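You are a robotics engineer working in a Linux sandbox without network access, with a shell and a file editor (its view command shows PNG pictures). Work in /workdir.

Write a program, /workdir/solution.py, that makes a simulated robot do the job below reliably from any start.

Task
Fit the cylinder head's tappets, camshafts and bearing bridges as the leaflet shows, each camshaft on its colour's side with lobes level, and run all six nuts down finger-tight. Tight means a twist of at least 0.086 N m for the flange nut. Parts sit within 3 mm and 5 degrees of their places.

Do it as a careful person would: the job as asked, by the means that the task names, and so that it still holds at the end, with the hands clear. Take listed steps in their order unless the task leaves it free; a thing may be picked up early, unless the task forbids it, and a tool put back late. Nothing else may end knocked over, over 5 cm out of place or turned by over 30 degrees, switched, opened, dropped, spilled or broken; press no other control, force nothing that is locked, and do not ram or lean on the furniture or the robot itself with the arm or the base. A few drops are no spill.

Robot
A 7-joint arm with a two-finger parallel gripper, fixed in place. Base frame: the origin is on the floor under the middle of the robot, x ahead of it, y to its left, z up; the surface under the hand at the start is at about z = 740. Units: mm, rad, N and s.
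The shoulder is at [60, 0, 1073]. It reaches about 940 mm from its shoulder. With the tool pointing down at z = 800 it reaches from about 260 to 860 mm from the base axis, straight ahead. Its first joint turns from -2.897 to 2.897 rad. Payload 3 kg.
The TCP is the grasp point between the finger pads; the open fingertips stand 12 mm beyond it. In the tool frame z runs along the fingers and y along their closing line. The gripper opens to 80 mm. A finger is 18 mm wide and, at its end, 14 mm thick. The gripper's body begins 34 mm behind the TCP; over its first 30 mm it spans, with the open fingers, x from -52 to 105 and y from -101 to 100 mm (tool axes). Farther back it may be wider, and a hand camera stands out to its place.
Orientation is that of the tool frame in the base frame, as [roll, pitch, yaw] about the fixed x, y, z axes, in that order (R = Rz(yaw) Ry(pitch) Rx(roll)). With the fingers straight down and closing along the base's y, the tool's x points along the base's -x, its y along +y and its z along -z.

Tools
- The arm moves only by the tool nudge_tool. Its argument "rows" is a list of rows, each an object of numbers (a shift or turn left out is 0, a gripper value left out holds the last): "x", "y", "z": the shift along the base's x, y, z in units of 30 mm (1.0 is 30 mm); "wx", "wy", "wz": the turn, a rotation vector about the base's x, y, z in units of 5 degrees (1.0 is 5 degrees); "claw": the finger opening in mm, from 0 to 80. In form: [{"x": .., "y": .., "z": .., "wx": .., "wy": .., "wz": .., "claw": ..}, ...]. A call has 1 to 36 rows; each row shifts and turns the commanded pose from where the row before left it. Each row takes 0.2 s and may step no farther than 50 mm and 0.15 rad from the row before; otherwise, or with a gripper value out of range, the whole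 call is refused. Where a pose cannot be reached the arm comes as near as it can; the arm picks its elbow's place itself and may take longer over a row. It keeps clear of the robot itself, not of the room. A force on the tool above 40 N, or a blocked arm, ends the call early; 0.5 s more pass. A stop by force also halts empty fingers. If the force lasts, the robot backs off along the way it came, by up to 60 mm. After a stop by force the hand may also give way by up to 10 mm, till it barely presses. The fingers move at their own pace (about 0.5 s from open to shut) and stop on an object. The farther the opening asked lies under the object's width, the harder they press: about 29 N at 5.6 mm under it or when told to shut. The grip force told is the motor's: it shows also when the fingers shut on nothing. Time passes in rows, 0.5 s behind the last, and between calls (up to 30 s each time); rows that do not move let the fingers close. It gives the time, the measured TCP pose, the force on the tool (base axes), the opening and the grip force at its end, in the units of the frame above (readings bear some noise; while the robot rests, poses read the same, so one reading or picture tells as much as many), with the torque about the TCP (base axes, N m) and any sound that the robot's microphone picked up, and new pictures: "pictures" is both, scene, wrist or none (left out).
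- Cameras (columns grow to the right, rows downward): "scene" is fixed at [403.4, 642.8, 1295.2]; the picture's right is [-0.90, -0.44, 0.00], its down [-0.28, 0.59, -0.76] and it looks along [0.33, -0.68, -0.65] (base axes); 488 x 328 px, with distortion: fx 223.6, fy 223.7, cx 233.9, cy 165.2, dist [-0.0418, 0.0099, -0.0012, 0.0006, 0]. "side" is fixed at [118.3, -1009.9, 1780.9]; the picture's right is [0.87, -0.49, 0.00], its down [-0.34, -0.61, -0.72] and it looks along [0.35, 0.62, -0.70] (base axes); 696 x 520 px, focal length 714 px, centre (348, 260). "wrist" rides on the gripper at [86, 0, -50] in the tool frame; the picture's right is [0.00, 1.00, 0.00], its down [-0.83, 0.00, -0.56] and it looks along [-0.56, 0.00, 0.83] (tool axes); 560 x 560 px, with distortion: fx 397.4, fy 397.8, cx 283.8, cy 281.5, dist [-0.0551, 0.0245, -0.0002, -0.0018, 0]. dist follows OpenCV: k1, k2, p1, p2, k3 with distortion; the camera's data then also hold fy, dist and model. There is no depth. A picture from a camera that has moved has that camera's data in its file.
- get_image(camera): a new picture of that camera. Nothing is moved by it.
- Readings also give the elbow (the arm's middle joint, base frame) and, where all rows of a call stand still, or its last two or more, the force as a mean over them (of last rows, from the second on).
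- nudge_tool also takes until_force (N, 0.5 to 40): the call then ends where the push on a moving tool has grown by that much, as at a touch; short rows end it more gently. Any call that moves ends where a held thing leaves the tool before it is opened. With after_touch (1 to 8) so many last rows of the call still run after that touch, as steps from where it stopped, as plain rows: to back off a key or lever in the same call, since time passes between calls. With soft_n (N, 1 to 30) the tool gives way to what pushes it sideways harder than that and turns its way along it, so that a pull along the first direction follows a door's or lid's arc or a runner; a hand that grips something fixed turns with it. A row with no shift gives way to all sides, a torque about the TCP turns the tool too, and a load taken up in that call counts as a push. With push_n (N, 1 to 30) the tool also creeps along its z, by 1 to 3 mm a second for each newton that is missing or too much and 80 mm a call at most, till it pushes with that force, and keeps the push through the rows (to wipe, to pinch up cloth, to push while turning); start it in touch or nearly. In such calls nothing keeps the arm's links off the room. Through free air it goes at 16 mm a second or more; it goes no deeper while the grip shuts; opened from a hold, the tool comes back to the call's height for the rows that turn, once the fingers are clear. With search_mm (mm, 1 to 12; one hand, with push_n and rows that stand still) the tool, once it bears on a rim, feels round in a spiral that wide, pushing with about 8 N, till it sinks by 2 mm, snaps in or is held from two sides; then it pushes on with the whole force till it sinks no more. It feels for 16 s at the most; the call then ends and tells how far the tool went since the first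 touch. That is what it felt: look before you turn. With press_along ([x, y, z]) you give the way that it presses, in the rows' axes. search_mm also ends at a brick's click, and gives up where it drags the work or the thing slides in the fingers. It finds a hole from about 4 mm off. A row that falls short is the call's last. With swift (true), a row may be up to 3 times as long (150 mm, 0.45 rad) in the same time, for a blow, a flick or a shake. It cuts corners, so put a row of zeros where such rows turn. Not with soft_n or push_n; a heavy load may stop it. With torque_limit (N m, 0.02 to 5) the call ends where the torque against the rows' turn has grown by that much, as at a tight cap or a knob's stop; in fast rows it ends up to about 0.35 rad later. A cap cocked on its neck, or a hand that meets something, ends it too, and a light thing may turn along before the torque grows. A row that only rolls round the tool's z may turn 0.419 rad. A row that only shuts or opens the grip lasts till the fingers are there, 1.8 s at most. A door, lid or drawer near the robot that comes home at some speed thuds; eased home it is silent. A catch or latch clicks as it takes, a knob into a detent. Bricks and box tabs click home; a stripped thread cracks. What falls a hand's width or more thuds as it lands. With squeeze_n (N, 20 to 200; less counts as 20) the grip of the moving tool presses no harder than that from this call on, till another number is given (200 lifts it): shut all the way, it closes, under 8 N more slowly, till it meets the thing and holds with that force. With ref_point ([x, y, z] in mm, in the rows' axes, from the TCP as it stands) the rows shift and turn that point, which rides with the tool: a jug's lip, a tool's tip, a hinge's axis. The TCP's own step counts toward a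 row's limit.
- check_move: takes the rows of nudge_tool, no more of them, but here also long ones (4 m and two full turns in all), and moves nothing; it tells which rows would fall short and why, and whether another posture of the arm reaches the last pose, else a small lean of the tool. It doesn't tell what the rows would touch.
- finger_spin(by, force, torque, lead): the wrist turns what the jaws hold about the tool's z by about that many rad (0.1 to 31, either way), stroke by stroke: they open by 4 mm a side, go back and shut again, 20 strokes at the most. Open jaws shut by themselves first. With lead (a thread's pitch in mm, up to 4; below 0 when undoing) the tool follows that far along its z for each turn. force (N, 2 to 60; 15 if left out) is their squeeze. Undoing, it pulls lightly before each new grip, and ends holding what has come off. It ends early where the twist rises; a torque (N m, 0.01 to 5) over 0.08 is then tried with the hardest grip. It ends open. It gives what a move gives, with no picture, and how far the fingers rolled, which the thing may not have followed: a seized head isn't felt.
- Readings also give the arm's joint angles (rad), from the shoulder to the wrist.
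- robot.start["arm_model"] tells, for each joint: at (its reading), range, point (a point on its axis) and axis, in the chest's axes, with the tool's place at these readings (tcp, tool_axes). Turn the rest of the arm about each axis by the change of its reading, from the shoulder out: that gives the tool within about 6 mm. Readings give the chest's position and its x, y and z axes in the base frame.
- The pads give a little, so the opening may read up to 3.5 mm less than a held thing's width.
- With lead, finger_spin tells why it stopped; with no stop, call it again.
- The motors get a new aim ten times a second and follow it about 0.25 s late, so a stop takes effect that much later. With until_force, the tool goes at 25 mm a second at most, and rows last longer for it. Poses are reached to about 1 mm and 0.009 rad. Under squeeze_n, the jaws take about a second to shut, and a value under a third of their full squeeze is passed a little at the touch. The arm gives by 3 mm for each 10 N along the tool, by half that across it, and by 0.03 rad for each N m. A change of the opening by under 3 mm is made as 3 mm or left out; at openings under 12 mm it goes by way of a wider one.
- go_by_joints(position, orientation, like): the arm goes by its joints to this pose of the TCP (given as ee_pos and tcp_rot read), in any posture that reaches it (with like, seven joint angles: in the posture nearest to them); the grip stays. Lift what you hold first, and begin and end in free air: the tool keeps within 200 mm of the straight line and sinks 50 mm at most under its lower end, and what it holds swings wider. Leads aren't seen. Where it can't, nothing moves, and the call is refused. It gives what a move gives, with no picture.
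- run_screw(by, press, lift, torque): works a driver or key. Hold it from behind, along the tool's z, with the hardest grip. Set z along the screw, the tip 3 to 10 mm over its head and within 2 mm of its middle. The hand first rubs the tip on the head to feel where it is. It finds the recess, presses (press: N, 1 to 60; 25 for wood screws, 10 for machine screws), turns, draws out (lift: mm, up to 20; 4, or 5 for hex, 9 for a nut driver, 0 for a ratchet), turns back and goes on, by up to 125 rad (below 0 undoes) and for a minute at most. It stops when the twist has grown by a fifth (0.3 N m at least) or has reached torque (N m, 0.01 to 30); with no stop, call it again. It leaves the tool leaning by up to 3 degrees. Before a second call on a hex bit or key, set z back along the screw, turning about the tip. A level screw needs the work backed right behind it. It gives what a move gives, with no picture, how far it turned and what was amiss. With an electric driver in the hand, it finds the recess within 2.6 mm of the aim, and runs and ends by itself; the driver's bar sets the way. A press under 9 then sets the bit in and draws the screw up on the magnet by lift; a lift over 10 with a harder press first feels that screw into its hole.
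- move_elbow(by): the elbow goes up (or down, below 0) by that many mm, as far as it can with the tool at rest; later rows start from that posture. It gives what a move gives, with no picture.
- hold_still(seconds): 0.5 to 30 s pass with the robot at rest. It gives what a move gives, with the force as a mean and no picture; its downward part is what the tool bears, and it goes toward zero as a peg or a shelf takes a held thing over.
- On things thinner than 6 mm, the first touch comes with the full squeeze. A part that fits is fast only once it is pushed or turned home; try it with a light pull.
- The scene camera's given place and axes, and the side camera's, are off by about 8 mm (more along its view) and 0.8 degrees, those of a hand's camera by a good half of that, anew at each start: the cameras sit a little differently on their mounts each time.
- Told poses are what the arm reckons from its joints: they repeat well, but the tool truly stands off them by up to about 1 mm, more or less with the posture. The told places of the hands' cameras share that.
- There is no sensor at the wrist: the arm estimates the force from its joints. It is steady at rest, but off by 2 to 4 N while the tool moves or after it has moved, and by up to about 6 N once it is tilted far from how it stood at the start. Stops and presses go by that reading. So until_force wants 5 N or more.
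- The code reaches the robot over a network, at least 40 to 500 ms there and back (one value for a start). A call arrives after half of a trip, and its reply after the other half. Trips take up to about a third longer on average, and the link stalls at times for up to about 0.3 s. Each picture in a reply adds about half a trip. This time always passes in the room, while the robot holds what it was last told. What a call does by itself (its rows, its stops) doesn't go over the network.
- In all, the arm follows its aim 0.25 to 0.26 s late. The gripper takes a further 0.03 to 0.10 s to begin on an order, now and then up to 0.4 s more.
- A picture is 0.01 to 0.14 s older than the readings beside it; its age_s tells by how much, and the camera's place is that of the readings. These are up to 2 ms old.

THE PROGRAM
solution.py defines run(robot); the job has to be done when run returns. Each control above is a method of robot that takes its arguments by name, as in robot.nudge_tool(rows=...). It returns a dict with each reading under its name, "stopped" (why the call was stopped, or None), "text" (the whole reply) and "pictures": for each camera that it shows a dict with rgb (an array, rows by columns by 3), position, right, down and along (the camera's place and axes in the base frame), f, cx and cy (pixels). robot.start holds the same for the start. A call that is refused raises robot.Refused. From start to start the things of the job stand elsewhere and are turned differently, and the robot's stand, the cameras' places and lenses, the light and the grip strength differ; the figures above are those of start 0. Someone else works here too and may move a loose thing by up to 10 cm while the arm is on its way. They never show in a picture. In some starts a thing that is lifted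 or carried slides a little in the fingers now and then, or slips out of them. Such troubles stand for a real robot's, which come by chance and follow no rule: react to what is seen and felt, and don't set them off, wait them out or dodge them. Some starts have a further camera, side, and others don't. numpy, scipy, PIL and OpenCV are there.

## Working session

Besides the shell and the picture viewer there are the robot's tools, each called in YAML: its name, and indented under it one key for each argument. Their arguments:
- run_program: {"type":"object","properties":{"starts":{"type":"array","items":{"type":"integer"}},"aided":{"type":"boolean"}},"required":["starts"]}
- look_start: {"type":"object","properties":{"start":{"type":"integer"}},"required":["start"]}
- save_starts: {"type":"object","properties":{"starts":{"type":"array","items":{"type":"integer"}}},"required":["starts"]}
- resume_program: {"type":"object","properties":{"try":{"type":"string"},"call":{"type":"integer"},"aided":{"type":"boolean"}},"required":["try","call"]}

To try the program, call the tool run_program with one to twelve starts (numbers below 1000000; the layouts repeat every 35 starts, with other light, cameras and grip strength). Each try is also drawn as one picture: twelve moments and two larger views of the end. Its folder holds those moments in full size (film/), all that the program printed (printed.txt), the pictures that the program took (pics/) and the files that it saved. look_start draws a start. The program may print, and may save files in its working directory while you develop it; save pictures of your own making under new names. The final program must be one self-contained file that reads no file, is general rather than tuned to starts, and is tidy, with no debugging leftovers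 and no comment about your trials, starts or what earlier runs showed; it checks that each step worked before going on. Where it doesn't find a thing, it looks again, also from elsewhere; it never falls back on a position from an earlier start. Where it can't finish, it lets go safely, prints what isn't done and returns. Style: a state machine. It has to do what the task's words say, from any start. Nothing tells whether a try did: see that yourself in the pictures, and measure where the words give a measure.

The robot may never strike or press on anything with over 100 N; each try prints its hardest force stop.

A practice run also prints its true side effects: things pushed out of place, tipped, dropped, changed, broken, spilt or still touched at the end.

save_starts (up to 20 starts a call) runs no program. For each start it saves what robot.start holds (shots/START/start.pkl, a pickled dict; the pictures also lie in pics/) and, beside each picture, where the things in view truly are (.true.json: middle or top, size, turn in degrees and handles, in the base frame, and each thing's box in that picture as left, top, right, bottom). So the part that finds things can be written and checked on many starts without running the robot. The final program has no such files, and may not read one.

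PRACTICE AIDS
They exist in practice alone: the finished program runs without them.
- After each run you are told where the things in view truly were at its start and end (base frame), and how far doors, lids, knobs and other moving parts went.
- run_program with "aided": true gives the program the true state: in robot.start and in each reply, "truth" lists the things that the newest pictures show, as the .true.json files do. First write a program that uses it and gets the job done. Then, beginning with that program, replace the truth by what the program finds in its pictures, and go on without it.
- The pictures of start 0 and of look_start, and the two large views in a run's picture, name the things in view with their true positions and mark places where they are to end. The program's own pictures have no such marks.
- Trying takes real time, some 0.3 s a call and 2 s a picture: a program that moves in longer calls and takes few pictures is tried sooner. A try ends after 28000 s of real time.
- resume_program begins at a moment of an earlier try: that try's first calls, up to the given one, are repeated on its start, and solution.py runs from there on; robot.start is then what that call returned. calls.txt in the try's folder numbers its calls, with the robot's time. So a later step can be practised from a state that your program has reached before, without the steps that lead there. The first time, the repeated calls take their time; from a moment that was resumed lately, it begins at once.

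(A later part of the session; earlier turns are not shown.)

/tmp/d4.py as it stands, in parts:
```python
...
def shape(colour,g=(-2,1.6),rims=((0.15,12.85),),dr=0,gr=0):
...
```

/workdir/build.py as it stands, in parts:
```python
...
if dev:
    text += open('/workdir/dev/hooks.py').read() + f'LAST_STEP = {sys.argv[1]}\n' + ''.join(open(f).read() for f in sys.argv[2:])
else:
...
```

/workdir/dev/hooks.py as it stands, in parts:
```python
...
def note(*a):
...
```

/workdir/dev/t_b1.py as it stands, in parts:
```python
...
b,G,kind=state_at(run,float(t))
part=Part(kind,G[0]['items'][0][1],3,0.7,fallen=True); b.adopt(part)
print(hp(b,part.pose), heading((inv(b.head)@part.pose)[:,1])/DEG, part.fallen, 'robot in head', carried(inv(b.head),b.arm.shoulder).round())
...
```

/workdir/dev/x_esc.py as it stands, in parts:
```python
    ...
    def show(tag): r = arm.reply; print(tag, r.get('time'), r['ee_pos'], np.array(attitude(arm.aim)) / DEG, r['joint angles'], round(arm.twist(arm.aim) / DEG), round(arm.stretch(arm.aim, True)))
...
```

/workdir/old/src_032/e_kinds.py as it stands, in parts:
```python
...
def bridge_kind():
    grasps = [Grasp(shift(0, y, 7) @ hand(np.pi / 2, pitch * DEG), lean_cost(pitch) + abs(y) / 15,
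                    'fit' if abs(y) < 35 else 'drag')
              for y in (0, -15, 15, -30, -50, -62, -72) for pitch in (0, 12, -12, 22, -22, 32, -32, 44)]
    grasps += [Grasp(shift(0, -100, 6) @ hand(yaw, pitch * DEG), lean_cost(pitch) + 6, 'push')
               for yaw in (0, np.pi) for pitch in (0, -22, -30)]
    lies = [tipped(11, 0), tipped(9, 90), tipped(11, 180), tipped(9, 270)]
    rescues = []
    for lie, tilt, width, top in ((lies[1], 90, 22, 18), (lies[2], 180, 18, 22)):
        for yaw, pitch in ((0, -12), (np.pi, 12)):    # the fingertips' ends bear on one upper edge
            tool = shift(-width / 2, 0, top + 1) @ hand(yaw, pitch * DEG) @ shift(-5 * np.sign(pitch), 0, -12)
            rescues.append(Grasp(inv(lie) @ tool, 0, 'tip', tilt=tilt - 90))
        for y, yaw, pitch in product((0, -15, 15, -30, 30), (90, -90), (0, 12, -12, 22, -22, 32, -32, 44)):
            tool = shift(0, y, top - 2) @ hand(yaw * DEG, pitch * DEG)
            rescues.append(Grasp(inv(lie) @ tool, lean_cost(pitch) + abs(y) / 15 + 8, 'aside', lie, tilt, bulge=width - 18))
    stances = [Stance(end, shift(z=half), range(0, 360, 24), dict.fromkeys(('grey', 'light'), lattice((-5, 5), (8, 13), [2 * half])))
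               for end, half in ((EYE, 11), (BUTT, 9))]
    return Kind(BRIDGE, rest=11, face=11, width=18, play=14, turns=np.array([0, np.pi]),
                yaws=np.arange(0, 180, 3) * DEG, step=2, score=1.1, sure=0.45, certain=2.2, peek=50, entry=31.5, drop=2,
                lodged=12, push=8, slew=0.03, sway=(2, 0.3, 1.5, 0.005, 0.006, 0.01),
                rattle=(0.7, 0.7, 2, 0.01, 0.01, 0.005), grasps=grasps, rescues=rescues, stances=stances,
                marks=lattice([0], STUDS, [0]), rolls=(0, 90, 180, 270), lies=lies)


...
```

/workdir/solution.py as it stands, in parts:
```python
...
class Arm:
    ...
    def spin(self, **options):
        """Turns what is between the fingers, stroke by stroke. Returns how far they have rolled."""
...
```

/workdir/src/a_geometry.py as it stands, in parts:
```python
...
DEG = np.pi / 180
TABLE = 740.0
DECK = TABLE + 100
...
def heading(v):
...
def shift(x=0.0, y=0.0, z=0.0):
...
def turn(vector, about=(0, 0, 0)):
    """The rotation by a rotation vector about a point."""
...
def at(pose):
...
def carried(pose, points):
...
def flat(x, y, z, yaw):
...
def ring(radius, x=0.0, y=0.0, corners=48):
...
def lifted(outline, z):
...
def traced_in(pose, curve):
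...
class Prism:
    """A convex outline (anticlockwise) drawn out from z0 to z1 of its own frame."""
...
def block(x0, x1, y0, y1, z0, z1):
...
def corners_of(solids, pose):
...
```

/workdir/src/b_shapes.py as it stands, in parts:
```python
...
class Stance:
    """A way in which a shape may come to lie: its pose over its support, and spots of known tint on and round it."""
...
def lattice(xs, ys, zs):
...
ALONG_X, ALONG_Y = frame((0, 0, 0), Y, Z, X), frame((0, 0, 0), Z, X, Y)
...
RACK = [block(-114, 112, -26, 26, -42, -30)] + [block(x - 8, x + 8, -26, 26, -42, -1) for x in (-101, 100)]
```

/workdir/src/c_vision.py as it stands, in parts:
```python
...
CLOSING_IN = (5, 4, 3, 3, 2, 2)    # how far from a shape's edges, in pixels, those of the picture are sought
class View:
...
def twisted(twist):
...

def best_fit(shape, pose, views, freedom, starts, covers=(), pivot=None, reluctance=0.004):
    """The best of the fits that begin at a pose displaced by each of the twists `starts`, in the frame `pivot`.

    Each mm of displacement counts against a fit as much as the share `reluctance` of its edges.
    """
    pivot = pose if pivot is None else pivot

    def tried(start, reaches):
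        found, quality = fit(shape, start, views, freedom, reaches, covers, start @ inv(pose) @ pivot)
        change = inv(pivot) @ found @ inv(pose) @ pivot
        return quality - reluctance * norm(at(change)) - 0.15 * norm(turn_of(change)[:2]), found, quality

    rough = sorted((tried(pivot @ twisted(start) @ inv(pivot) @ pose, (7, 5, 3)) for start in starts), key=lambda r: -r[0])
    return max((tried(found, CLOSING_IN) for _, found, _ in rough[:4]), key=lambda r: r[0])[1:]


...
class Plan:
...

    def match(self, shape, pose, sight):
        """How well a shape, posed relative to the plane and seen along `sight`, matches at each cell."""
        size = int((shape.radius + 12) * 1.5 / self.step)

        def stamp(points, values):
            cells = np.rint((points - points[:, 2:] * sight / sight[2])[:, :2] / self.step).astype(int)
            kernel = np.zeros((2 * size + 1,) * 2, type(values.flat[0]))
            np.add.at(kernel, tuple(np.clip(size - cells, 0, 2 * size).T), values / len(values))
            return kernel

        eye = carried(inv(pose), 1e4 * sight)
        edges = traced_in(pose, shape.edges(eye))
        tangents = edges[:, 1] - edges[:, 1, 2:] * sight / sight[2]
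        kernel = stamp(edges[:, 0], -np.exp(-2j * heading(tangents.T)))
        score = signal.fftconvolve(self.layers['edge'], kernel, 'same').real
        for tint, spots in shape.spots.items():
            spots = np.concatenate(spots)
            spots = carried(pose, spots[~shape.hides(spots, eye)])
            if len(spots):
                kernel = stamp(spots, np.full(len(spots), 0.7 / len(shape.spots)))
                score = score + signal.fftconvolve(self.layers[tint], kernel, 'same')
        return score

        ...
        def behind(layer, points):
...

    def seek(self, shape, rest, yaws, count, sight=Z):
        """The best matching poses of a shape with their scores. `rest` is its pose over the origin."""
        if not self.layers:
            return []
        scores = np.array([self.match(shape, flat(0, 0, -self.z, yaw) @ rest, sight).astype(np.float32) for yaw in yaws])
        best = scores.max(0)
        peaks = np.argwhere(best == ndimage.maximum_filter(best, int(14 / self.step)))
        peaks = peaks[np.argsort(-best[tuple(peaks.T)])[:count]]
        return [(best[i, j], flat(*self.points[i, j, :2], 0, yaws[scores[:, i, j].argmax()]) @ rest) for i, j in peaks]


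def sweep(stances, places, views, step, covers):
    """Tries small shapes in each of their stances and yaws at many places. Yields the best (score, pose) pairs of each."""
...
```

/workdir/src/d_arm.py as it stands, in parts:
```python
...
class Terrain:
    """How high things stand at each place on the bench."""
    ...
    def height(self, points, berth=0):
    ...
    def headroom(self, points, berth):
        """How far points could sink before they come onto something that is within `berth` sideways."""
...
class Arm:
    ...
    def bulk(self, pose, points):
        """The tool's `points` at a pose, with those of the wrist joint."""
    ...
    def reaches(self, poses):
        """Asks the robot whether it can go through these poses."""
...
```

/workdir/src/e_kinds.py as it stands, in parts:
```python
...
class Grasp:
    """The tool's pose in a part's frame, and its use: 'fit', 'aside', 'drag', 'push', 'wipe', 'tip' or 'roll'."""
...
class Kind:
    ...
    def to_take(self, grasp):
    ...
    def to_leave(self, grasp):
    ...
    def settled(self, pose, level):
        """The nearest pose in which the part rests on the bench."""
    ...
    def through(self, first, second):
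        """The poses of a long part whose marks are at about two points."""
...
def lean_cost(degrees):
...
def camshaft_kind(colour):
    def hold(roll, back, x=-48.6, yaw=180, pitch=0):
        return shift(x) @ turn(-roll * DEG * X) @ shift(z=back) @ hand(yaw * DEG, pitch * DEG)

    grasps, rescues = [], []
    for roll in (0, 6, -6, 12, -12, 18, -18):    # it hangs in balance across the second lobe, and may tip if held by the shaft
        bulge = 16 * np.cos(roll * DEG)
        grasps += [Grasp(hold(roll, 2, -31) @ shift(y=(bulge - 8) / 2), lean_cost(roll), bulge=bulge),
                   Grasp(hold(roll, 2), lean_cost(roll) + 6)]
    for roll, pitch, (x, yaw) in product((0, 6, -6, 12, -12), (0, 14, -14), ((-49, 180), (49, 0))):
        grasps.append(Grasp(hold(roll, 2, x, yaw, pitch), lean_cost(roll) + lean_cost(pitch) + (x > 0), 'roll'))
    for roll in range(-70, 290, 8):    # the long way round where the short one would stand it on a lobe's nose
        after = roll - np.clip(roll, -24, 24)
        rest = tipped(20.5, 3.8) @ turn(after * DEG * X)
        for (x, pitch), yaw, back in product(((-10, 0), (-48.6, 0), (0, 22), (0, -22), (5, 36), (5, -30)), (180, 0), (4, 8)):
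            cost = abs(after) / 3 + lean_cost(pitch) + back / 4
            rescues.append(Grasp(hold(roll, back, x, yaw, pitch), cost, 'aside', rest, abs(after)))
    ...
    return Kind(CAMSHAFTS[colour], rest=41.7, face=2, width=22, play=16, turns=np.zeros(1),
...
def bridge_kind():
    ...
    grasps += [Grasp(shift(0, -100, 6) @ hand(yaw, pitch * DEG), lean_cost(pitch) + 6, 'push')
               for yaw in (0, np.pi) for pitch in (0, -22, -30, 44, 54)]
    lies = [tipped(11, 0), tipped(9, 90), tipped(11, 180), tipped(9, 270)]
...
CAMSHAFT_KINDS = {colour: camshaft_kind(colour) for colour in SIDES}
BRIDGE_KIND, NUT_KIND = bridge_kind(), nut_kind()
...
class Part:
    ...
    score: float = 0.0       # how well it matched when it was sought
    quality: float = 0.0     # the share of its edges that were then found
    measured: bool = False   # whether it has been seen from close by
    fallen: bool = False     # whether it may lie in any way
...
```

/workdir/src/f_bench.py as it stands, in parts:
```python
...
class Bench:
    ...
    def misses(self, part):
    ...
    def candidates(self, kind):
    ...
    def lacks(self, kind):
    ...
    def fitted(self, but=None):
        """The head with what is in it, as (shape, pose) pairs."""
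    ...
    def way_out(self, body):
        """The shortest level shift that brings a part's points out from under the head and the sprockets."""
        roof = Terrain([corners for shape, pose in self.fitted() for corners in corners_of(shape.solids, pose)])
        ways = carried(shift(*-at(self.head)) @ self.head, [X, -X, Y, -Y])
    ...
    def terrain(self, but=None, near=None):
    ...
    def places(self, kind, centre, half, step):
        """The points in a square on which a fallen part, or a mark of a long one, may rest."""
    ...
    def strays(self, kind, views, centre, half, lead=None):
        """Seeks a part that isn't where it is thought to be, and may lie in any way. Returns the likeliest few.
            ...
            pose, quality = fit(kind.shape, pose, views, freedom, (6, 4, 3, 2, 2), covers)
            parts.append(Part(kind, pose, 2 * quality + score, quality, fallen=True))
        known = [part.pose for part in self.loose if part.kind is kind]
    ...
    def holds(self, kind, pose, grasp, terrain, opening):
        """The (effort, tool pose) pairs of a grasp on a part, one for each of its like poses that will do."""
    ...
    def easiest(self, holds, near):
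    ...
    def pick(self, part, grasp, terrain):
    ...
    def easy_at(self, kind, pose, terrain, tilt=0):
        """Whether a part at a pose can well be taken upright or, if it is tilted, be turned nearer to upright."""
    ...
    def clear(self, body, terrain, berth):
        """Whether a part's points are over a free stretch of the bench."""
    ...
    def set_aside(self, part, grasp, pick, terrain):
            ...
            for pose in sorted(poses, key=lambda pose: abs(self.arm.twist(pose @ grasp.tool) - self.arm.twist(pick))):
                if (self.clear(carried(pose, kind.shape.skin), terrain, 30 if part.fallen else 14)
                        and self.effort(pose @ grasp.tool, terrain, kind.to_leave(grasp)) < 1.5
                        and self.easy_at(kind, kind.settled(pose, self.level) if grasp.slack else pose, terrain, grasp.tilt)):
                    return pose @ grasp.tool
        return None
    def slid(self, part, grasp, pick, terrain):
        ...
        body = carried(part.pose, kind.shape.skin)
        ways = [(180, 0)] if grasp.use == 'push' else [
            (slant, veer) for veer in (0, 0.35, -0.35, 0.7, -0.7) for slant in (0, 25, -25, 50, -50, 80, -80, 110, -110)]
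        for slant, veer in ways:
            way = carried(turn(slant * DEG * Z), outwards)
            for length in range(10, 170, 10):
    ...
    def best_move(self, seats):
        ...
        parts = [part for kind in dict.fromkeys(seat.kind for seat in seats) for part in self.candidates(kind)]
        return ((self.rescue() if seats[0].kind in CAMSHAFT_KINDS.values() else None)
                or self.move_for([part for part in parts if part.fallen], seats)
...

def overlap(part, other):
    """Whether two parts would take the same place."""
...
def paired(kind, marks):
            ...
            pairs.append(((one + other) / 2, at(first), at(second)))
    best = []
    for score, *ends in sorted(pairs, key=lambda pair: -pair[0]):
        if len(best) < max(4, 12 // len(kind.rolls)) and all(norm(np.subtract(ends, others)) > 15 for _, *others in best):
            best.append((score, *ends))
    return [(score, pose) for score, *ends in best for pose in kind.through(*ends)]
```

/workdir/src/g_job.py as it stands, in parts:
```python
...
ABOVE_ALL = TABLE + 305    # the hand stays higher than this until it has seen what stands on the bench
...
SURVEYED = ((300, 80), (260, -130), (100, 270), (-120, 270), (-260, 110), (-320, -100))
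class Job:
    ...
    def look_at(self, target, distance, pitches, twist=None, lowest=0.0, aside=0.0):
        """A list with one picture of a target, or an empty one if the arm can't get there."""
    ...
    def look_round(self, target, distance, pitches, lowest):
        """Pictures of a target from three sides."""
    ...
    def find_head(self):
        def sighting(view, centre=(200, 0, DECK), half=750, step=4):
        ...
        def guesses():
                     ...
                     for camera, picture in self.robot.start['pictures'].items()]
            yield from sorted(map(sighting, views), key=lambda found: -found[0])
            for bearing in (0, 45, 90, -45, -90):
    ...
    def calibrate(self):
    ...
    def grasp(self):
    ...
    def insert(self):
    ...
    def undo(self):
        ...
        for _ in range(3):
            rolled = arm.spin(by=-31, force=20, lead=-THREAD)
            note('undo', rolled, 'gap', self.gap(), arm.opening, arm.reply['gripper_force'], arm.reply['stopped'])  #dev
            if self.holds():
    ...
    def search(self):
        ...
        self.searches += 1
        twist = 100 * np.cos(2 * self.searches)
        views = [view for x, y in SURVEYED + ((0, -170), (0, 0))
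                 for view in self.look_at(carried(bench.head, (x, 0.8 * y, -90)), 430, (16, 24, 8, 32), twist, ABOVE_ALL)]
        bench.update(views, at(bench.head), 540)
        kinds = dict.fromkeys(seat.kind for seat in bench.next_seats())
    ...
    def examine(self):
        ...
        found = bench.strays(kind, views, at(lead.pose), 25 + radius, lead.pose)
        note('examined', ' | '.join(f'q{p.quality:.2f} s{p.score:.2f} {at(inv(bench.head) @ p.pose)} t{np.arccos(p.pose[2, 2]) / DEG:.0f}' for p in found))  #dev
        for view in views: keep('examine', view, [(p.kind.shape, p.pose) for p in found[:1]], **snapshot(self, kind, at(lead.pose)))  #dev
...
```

```bash
cd /workdir && python3 - <<'E'
import sys; sys.path.insert(0,'dev'); from ed import sub
sub('e_kinds.py', "for pitch in (0, -22, -30, 44, 54)]", "for pitch in (0, -22, -30)]")
E
grep -nE '^.{121,}$' src/*.py | grep -v '#dev' | sed 's#src/##'; python3 -m pyflakes --version 2>&1 | head -1
```

```text
a_geometry.py:166:        points.append(carried(solid.pose, np.concatenate(layers + [lifted(inside, solid.z0), lifted(inside, solid.z1)])))
b_shapes.py:6:    `rounds` are solids whose flanks show. `sides` are (normal, curves) pairs that replace the curves if they face the eye.
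b_shapes.py:151:            Prism(hull([(-68, 90), (-82, 96), (-114, 35), (-98, 30)]), -8, 8, ALONG_Y), block(-53, -28, -22, 22, -92, -44)]
b_shapes.py:152:    wrist = [Prism(hull(ring(46, corners=12), oblong(-38, 38, -118, 0)), -160, -104), Prism(ring(52, corners=12), -270, -160)]
c_vision.py:145:    rough = sorted((tried(pivot @ twisted(start) @ inv(pivot) @ pose, (7, 5, 3)) for start in starts), key=lambda r: -r[0])
c_vision.py:288:        return lines + np.prod([behind(tint, carried(turn(yaw * Z), spots)).mean(1) for tint, spots in stance.spots.items()], 0)
c_vision.py:294:        scores = np.array([self.match(shape, flat(0, 0, -self.z, yaw) @ rest, sight).astype(np.float32) for yaw in yaws])
c_vision.py:302:    """Tries small shapes in each of their stances and yaws at many places. Yields the best (score, pose) pairs of each."""
d_arm.py:200:            clear = (pose for pose in steps if terrain.headroom(self.bulk(pose, points), 4) > 3 and self.reaches([pose]))
e_kinds.py:73:        lies = self.lies or [stance.pose @ turn((heading(stance.pose[2]) - heading(pose[2])) * Z) for stance in self.stances]
e_kinds.py:83:        return [shift(*slip * way) @ turn(roll * DEG * way, middle) @ sloped for roll in self.rolls for slip in (0, -7, 7)]
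e_kinds.py:142:    for roll in (0, 6, -6, 12, -12, 18, -18):    # it hangs in balance across the second lobe, and may tip if held by the shaft
e_kinds.py:151:        for (x, pitch), yaw, back in product(((-10, 0), (-48.6, 0), (0, 22), (0, -22), (5, 36), (5, -30)), (180, 0), (4, 8)):
e_kinds.py:177:            rescues.append(Grasp(inv(lie) @ tool, lean_cost(pitch) + abs(y) / 15 + 8, 'aside', lie, tilt, bulge=width - 18))
e_kinds.py:178:    stances = [Stance(end, shift(z=half), range(0, 360, 24), dict.fromkeys(('grey', 'light'), lattice((-5, 5), (8, 13), [2 * half])))
e_kinds.py:196:                yaws=np.arange(0, 60, 12) * DEG, step=1.2, score=1.0, sure=0.35, certain=2.0, peek=40, entry=9.5, drop=5,
f_bench.py:39:        return sorted((part for part in parts if self.misses(part) < 5), key=lambda part: 0.25 * self.misses(part) - part.score)
f_bench.py:62:            placed = placed[:1] + [(shape, pose) for shape, pose in placed[1:] if norm(at(pose) - near) < shape.radius + 280]
f_bench.py:64:        return Terrain(self.others + racks + [body for shape, pose in placed for body in corners_of(shape.solids, pose)])
f_bench.py:122:        found = sorted(sweep(kind.stances, self.places(kind, centre, half, 1.4 * step), views, step, covers), key=lambda f: -f[0])
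f_bench.py:183:        effort, tool = self.easiest(self.holds(part.kind, part.pose, grasp, terrain, part.kind.to_take(grasp)), self.arm.aim)
f_bench.py:215:        righting = (grasp for grasp in kind.grasps + kind.rescues if grasp.tilt <= max(0, tilt - 16) and grasp.tilt > tilt - 100)
f_bench.py:217:        return any(effort < 1.5 for grasp in grasps for effort, _ in self.holds(kind, pose, grasp, terrain, kind.to_take(grasp)))
f_bench.py:221:        return terrain.height(body, berth).max() < TABLE + 1 and carried(inv(self.head), body)[:, 1].min() > self.FRONT - 45
f_bench.py:235:                        and self.easy_at(kind, kind.settled(pose, self.level) if grasp.slack else pose, terrain, grasp.tilt)):
f_bench.py:245:            (slant, veer) for veer in (0, 0.35, -0.35, 0.7, -0.7) for slant in (0, 25, -25, 50, -50, 80, -80, 110, -110)]
f_bench.py:259:        """The tool's pose that has drawn a lying bridge over by its upper edge, or None if there is no room for that."""
f_bench.py:289:        if not (part.fallen or part.seat) and (kind in CAMSHAFT_KINDS.values() or self.easy_at(kind, part.pose, terrain)):
f_bench.py:291:        grasps = kind.rescues if kind in CAMSHAFT_KINDS.values() else kind.grasps + (kind.rescues if part.fallen else [])
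f_bench.py:303:        shafts = [(seat.kind.shape, self.head @ seat.pose) for seat in self.seats if seat.kind in CAMSHAFT_KINDS.values()]
f_bench.py:306:            if part.seat or all(self.pick(part, grasp, later)[0] > 6 for grasp in BRIDGE_KIND.grasps if grasp.use == 'fit'):
f_bench.py:359:        if len(best) < max(4, 12 // len(kind.rolls)) and all(norm(np.subtract(ends, others)) > 15 for _, *others in best):
g_job.py:95:        return [view for twist in (nearest, 0, -nearest) for view in self.look_at(target, distance, pitches, twist, lowest)]
g_job.py:165:                for view in self.look_at(carried(turn(bearing * DEG * Z), (560, 0, DECK)), 450, (26, 18, 10), 0, ABOVE_ALL):
g_job.py:197:        bench.head, self.correction = calibrate(bench.head, marks, self.head_views + views, (6, 5, 4, 3, 3, 2, 2, 2, 1.5))
g_job.py:489:                 for view in self.look_at(carried(bench.head, (x, 0.8 * y, -90)), 430, (16, 24, 8, 32), twist, ABOVE_ALL)]
g_job.py:492:        self.leads = [lead for kind in kinds if bench.lacks(kind) for lead in bench.strays(kind, views, at(bench.head), 480)]
g_job.py:503:        views = self.look_round(at(lead.pose), 150 + 1.1 * radius, (4, 14, 24, 34), (DECK + 60 + radius / 2) * kind.long)
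python3.13: No module named pyflakes
```

```bash
cd /workdir && cp -r src old/src_034 && python3 - <<'E'
import sys; sys.path.insert(0,'dev'); from ed import sub
sub('a_geometry.py', '''        points.append(carried(solid.pose, np.concatenate(layers + [lifted(inside, solid.z0), lifted(inside, solid.z1)])))
''', '''        layers += [lifted(inside, solid.z0), lifted(inside, solid.z1)]
        points.append(carried(solid.pose, np.concatenate(layers)))
''')
sub('b_shapes.py', '''    `rounds` are solids whose flanks show. `sides` are (normal, curves) pairs that replace the curves if they face the eye.
''', '''    `rounds` are solids whose flanks show. `sides` are (normal, curves) pairs: the edges that show instead
    when that side faces the eye.
''')
sub('b_shapes.py', '''-8, 8, ALONG_Y), block(-53, -28, -22, 22, -92, -44)]
''', '''-8, 8, ALONG_Y),
            block(-53, -28, -22, 22, -92, -44)]
''')
sub('b_shapes.py', '''-160, -104), Prism(ring(52, corners=12), -270, -160)]
''', '''-160, -104),
             Prism(ring(52, corners=12), -270, -160)]
''')
sub('c_vision.py', '''    rough = sorted((tried(pivot @ twisted(start) @ inv(pivot) @ pose, (7, 5, 3)) for start in starts), key=lambda r: -r[0])
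    return max((tried(found, CLOSING_IN) for _, found, _ in rough[:4]), key=lambda r: r[0])[1:]
''', '''    rough = best_first(tried(pivot @ twisted(start) @ inv(pivot) @ pose, (7, 5, 3)) for start in starts)
    return best_first(tried(found, CLOSING_IN) for _, found, _ in rough[:4])[0][1:]
''')
sub('c_vision.py', '''def best_fit(''', '''def best_first(findings):
    """Sorts tuples that begin with a score."""
    return sorted(findings, key=lambda finding: -finding[0])


def best_fit(''')
sub('c_vision.py', '''        return lines + np.prod([behind(tint, carried(turn(yaw * Z), spots)).mean(1) for tint, spots in stance.spots.items()], 0)
''', '''        tinted = [behind(tint, carried(turn(yaw * Z), spots)).mean(1) for tint, spots in stance.spots.items()]
        return lines + np.prod(tinted, 0)
''')
sub('c_vision.py', '''        scores = np.array([self.match(shape, flat(0, 0, -self.z, yaw) @ rest, sight).astype(np.float32) for yaw in yaws])
''', '''        scores = np.array([self.match(shape, flat(0, 0, -self.z, yaw) @ rest).astype(np.float32) for yaw in yaws])
''')
sub('c_vision.py', "def seek(self, shape, rest, yaws, count, sight=Z):", "def seek(self, shape, rest, yaws, count):")
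sub('c_vision.py', '''    def match(self, shape, pose, sight):
        """How well a shape, posed relative to the plane and seen along `sight`, matches at each cell."""
''', '''    def match(self, shape, pose):
        """How well a shape, posed relative to the plane and seen from above, matches at each cell."""
''')
sub('c_vision.py', "cells = np.rint((points - points[:, 2:] * sight / sight[2])[:, :2] / self.step).astype(int)", "cells = np.rint(points[:, :2] / self.step).astype(int)")
sub('c_vision.py', '''        eye = carried(inv(pose), 1e4 * sight)
        edges = traced_in(pose, shape.edges(eye))
        tangents = edges[:, 1] - edges[:, 1, 2:] * sight / sight[2]
        kernel = stamp(edges[:, 0], -np.exp(-2j * heading(tangents.T)))
''', '''        eye = carried(inv(pose), 1e4 * Z)
        edges = traced_in(pose, shape.edges(eye))
        kernel = stamp(edges[:, 0], -np.exp(-2j * heading(edges[:, 1].T)))
''')
sub('c_vision.py', "Tries small shapes in each of their stances and yaws at many places. Yields the best (score, pose) pairs of each.", "Tries small shapes at many places. Yields the best (score, pose) pairs of each stance and yaw.")
sub('d_arm.py', '''            clear = (pose for pose in steps if terrain.headroom(self.bulk(pose, points), 4) > 3 and self.reaches([pose]))
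''', '''            clear = (pose for pose in steps
                     if terrain.headroom(self.bulk(pose, points), 4) > 3 and self.reaches([pose]))
''')
sub('e_kinds.py', '''* Z) for stance in self.stances]
''', '''* Z)
                             for stance in self.stances]
''')
sub('e_kinds.py', '''@ sloped for roll in self.rolls''', '''@ sloped
                for roll in self.rolls''')
sub('e_kinds.py', '''    for roll in (0, 6, -6, 12, -12, 18, -18):    # it hangs in balance across the second lobe, and may tip if held by the shaft
''', '''    for roll in (0, 6, -6, 12, -12, 18, -18):    # held across the second lobe it hangs in balance; by the shaft it tips
''')
sub('e_kinds.py', '''        for (x, pitch), yaw, back in product(((-10, 0), (-48.6, 0), (0, 22), (0, -22), (5, 36), (5, -30)), (180, 0), (4, 8)):
''', '''        for (x, pitch), yaw, back in product(leans, (180, 0), (4, 8)):
''')
sub('e_kinds.py', '''    for roll in range(-70, 290, 8):''', '''    leans = (-10, 0), (-48.6, 0), (0, 22), (0, -22), (5, 36), (5, -30)
    for roll in range(-70, 290, 8):''')
sub('e_kinds.py', '''            rescues.append(Grasp(inv(lie) @ tool, lean_cost(pitch) + abs(y) / 15 + 8, 'aside', lie, tilt, bulge=width - 18))
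    stances = [Stance(end, shift(z=half), range(0, 360, 24), dict.fromkeys(('grey', 'light'), lattice((-5, 5), (8, 13), [2 * half])))
''', '''            cost = lean_cost(pitch) + abs(y) / 15 + 8
            rescues.append(Grasp(inv(lie) @ tool, cost, 'aside', lie, tilt, bulge=width - 18))
    stances = [Stance(end, shift(z=half), range(0, 360, 24),
                      dict.fromkeys(('grey', 'light'), lattice((-5, 5), (8, 13), [2 * half])))
''')
sub('e_kinds.py', '''peek=40, entry=9.5, drop=5,
                lodged=11, push=6, slew=0.3, sway=(1, 0.3, 1, 0.005, 0.03, 0.01), rattle=(0.5, 0.5, 3, 0, 0, 0.3),
                grasps=grasps, stances=stances,
''', '''peek=40, entry=9.5,
                drop=5, lodged=11, push=6, slew=0.3, sway=(1, 0.3, 1, 0.005, 0.03, 0.01),
                rattle=(0.5, 0.5, 3, 0, 0, 0.3), grasps=grasps, stances=stances,
''')
sub('f_bench.py', '''if self.misses(part) < 5), key=''', '''if self.misses(part) < 5),
                      key=''')
sub('f_bench.py', '''            placed = placed[:1] + [(shape, pose) for shape, pose in placed[1:] if norm(at(pose) - near) < shape.radius + 280]
        racks = [body for pose in self.racks.values() for body in corners_of(RACK, pose)]
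        return Terrain(self.others + racks + [body for shape, pose in placed for body in corners_of(shape.solids, pose)])
''', '''            placed[1:] = [(shape, pose) for shape, pose in placed[1:] if norm(at(pose) - near) < shape.radius + 280]
        racks = [body for pose in self.racks.values() for body in corners_of(RACK, pose)]
        return Terrain(self.others + racks + bodies_of(placed))
''')
sub('f_bench.py', "roof = Terrain([corners for shape, pose in self.fitted() for corners in corners_of(shape.solids, pose)])", "roof = Terrain(bodies_of(self.fitted()))")
sub('f_bench.py', '''        shafts = [(seat.kind.shape, self.head @ seat.pose) for seat in self.seats if seat.kind in CAMSHAFT_KINDS.values()]
        later = Terrain([body for shape, pose in self.fitted() + shafts for body in corners_of(shape.solids, pose)])
        for part in self.candidates(BRIDGE_KIND):
            if part.seat or all(self.pick(part, grasp, later)[0] > 6 for grasp in BRIDGE_KIND.grasps if grasp.use == 'fit'):
''', '''        shafts = [(seat.kind.shape, self.head @ seat.pose) for seat in self.seats if seat.kind.rolls_in_seat]
        later = Terrain(bodies_of(self.fitted() + shafts))
        grasps = [grasp for grasp in BRIDGE_KIND.grasps if grasp.use == 'fit']
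        for part in self.candidates(BRIDGE_KIND):
            if part.seat or all(self.pick(part, grasp, later)[0] > 6 for grasp in grasps):
''')
sub('f_bench.py', '''def overlap(part, other):''', '''def bodies_of(placed):
    """The corners of all the solids of (shape, pose) pairs."""
    return [body for shape, pose in placed for body in corners_of(shape.solids, pose)]


def overlap(part, other):''')
sub('f_bench.py', "found = sorted(sweep(kind.stances, self.places(kind, centre, half, 1.4 * step), views, step, covers), key=lambda f: -f[0])", "found = best_first(sweep(kind.stances, self.places(kind, centre, half, 1.4 * step), views, step, covers))")
sub('f_bench.py', '''        effort, tool = self.easiest(self.holds(part.kind, part.pose, grasp, terrain, part.kind.to_take(grasp)), self.arm.aim)
''', '''        holds = self.holds(part.kind, part.pose, grasp, terrain, part.kind.to_take(grasp))
        effort, tool = self.easiest(holds, self.arm.aim)
''')
sub('f_bench.py', '''        righting = (grasp for grasp in kind.grasps + kind.rescues if grasp.tilt <= max(0, tilt - 16) and grasp.tilt > tilt - 100)
        grasps = righting if tilt else kind.grasps[:1]
        return any(effort < 1.5 for grasp in grasps for effort, _ in self.holds(kind, pose, grasp, terrain, kind.to_take(grasp)))
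''', '''        righting = (grasp for grasp in kind.grasps + kind.rescues if tilt - 100 < grasp.tilt <= max(0, tilt - 16))
        return any(effort < 1.5 for grasp in (righting if tilt else kind.grasps[:1])
                   for effort, _ in self.holds(kind, pose, grasp, terrain, kind.to_take(grasp)))
''')
sub('f_bench.py', '''        return terrain.height(body, berth).max() < TABLE + 1 and carried(inv(self.head), body)[:, 1].min() > self.FRONT - 45
''', '''        return (terrain.height(body, berth).max() < TABLE + 1
                and carried(inv(self.head), body)[:, 1].min() > self.FRONT - 45)
''')
sub('f_bench.py', '''                if (self.clear(carried(pose, kind.shape.skin), terrain, 30 if part.fallen else 14)
                        and self.effort(pose @ grasp.tool, terrain, kind.to_leave(grasp)) < 1.5
                        and self.easy_at(kind, kind.settled(pose, self.level) if grasp.slack else pose, terrain, grasp.tilt)):
''', '''                left = kind.settled(pose, self.level) if grasp.slack else pose
                if (self.clear(carried(pose, kind.shape.skin), terrain, 30 if part.fallen else 14)
                        and self.effort(pose @ grasp.tool, terrain, kind.to_leave(grasp)) < 1.5
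                        and self.easy_at(kind, left, terrain, grasp.tilt)):
''')
sub('f_bench.py', '''        ways = [(180, 0)] if grasp.use == 'push' else [
            (slant, veer) for veer in (0, 0.35, -0.35, 0.7, -0.7) for slant in (0, 25, -25, 50, -50, 80, -80, 110, -110)]
        for slant, veer in ways:
''', '''        drags = product((0, 0.35, -0.35, 0.7, -0.7), (0, 25, -25, 50, -50, 80, -80, 110, -110))
        for veer, slant in [(0, 180)] if grasp.use == 'push' else drags:
''')
sub('f_bench.py', "or None if there is no room for that.", "or None if there is no room.")
sub('f_bench.py', '''        if not (part.fallen or part.seat) and (kind in CAMSHAFT_KINDS.values() or self.easy_at(kind, part.pose, terrain)):
            return None
        grasps = kind.rescues if kind in CAMSHAFT_KINDS.values() else kind.grasps + (kind.rescues if part.fallen else [])
''', '''        if not (part.fallen or part.seat) and (kind.rolls_in_seat or self.easy_at(kind, part.pose, terrain)):
            return None
        grasps = kind.rescues if kind.rolls_in_seat else kind.grasps + (kind.rescues if part.fallen else [])
''')
sub('f_bench.py', "if seats[0].kind in CAMSHAFT_KINDS.values() else None)", "if seats[0].kind.rolls_in_seat else None)")
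sub('f_bench.py', '''    for score, *ends in sorted(pairs, key=lambda pair: -pair[0]):
        if len(best) < max(4, 12 // len(kind.rolls)) and all(norm(np.subtract(ends, others)) > 15 for _, *others in best):
            best.append((score, *ends))
    return [(score, pose) for score, *ends in best for pose in kind.through(*ends)]''', '''    for score, *ends in best_first(pairs):
        if len(best) < count and all(norm(np.subtract(ends, others)) > 15 for _, *others in best):
            best.append((score, *ends))
    return [(score, pose) for score, *ends in best for pose in kind.through(*ends)]''')
sub('f_bench.py', "    best = []\n", "    best, count = [], max(4, 12 // len(kind.rolls))\n")
sub('g_job.py', '''        return [view for twist in (nearest, 0, -nearest) for view in self.look_at(target, distance, pitches, twist, lowest)]
''', '''        return [view for twist in (nearest, 0, -nearest)
                for view in self.look_at(target, distance, pitches, twist, lowest)]
''')
sub('g_job.py', "yield from sorted(map(sighting, views), key=lambda found: -found[0])", "yield from best_first(map(sighting, views))")
sub('g_job.py', '''                for view in self.look_at(carried(turn(bearing * DEG * Z), (560, 0, DECK)), 450, (26, 18, 10), 0, ABOVE_ALL):
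                    yield sighting(view)
''', '''                ahead = carried(turn(bearing * DEG * Z), (560, 0, DECK))
                yield from map(sighting, self.look_at(ahead, 450, (26, 18, 10), 0, ABOVE_ALL))
''')
sub('g_job.py', "calibrate(bench.head, marks, self.head_views + views, (6, 5, 4, 3, 3, 2, 2, 2, 1.5))", "calibrate(bench.head, marks, self.head_views + views, (6, *CLOSING_IN, 2, 1.5))")
sub('g_job.py', '''        twist = 100 * np.cos(2 * self.searches)
        views = [view for x, y in SURVEYED + ((0, -170), (0, 0))
                 for view in self.look_at(carried(bench.head, (x, 0.8 * y, -90)), 430, (16, 24, 8, 32), twist, ABOVE_ALL)]
''', '''        twist = 100 * np.cos(2 * self.searches)
        spots = carried(bench.head, [(x, 0.8 * y, -90) for x, y in SURVEYED + ((0, -170), (0, 0))])
        views = [view for spot in spots for view in self.look_at(spot, 430, (16, 24, 8, 32), twist, ABOVE_ALL)]
''')
sub('g_job.py', '''        self.leads = [lead for kind in kinds if bench.lacks(kind) for lead in bench.strays(kind, views, at(bench.head), 480)]
''', '''        self.leads = [lead for kind in kinds if bench.lacks(kind)
                      for lead in bench.strays(kind, views, at(bench.head), 480)]
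''')
sub('g_job.py', '''        views = self.look_round(at(lead.pose), 150 + 1.1 * radius, (4, 14, 24, 34), (DECK + 60 + radius / 2) * kind.long)
''', '''        lowest = DECK + 60 + radius / 2 if kind.long else 0
        views = self.look_round(at(lead.pose), 150 + 1.1 * radius, (4, 14, 24, 34), lowest)
''')
E
grep -nE '^.{121,}$' src/*.py | grep -v '#dev' | cut -c1-150; python3 build.py && python3 - <<'E'
import ast,re,collections
src=open('/workdir/solution.py').read(); t=ast.parse(src)
names=collections.Counter(re.findall(r'[A-Za-z_]\w*',src))
defs=[n.name for n in ast.walk(t) if isinstance(n,(ast.FunctionDef,ast.ClassDef))]+[x.id for n in t.body if isinstance(n,ast.Assign) for x in ast.walk(n) if isinstance(x,ast.Name) and isinstance(x.ctx,ast.Store)]+[a.asname or a.name for n in t.body if isinstance(n,(ast.Import,ast.ImportFrom)) for a in n.names]
print('once',[d for d in defs if names[d]<2])
attrs=collections.Counter(n.attr for n in ast.walk(t) if isinstance(n,ast.Attribute) and isinstance(n.ctx,ast.Load))
print('attr never read',sorted({n.attr for n in ast.walk(t) if isinstance(n,ast.Attribute) and isinstance(n.ctx,ast.Store)}-set(attrs)))
print('fields never read',[n.target.id for n in ast.walk(t) if isinstance(n,ast.AnnAssign) and n.target.id not in attrs])
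import builtins
st={n.id for n in ast.walk(t) if isinstance(n,ast.Name) and isinstance(n.ctx,ast.Store)}|set(defs)|{a.arg for n in ast.walk(t) if isinstance(n,ast.arguments) for a in n.args+([n.vararg] if n.vararg else [])+([n.kwarg] if n.kwarg else [])}|set(dir(builtins))|{'refusal'}
print('undefined',{n.id for n in ast.walk(t) if isinstance(n,ast.Name)}-st)
for f in ast.walk(t):
    if isinstance(f,ast.FunctionDef):
        s={n.id for n in ast.walk(f) if isinstance(n,ast.Name) and isinstance(n.ctx,ast.Store)}|{a.arg for a in f.args.args}; l={n.id for n in ast.walk(f) if isinstance(n,ast.Name) and isinstance(n.ctx,ast.Load)}
        if s-l-{'_','self'}: print(f.name,s-l-{'_','self'})
E
```

```text
2089 lines
once ['__post_init__', 'find_head', 'survey', 'choose', 'approach', 'slide', 'carry', 'set_down', 'align', 'insert', 'fasten', 'undo', 'verify', 'inspect', 'put_back', 'look_again', 'search', 'examine', 'withdraw']
attr never read []
fields never read ['quality']
undefined set()
toppled {'grasp'}
undo {'rolled'}
```

```bash
cd /workdir && python3 - <<'E'
import sys; sys.path.insert(0,'dev'); from ed import sub
sub('e_kinds.py', "    quality: float = 0.0     # the share of its edges that were then found\n", "")
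sub('f_bench.py', "2 * quality + score, quality, fallen=True)", "2 * quality + score, fallen=True)")
sub('g_job.py', "f'q{p.quality:.2f} s{p.score:.2f}", "f's{p.score:.2f}")
sub('g_job.py', "rolled = arm.spin(by=-31", "arm.spin(by=-31")
sub('g_job.py', "note('undo', rolled, ", "note('undo', arm.reply['fingers rolled'], ")
s=open('dev/hooks.py').read(); open('dev/hooks.py','w').write(s.replace("f'q{p.quality:.2f} s{p.score:.2f}","f's{p.score:.2f}"))
E
sed -i 's/3,0.7,fallen=True/3,fallen=True/' dev/t_mv.py dev/t_b1.py; grep -n "Part(" src/*.py | cut -c1-140; python3 dev/t_mv.py 032_start20:3154 032_start20:3089; python3 dev/t_plan.py 0 14 28; python3 build.py; grep -nE "note\(|keep\(|#dev|LAST_STEP|open\(" solution.py
```

```text
src/f_bench.py:78:                    found.append(Part(kind, pose, score))
src/f_bench.py:134:            parts.append(Part(kind, pose, 2 * quality + score, fallen=True))
src/g_job.py:441:                    self.leads, self.step = [Part(kind, seated, fallen=True)], None
src/g_job.py:445:                    bench.loose.append(Part(kind, seated @ off, score=3, seat=seat))
032_start20:3154 nut [283. -70. -93.] t99 0s aside c7.4 [-92. -28.  -0.] -> [280. -70. -91.] t22
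032_start20:3089 nut [242. -42. -94.] t180 0s aside c18.1 [ 14. -28.  -0.] -> [280. -70. -86.] t103
14 4 STUCK nut [array([110., -77.])]
28 4 STUCK bridge [array([-145.,  -14.])]
2088 lines
```

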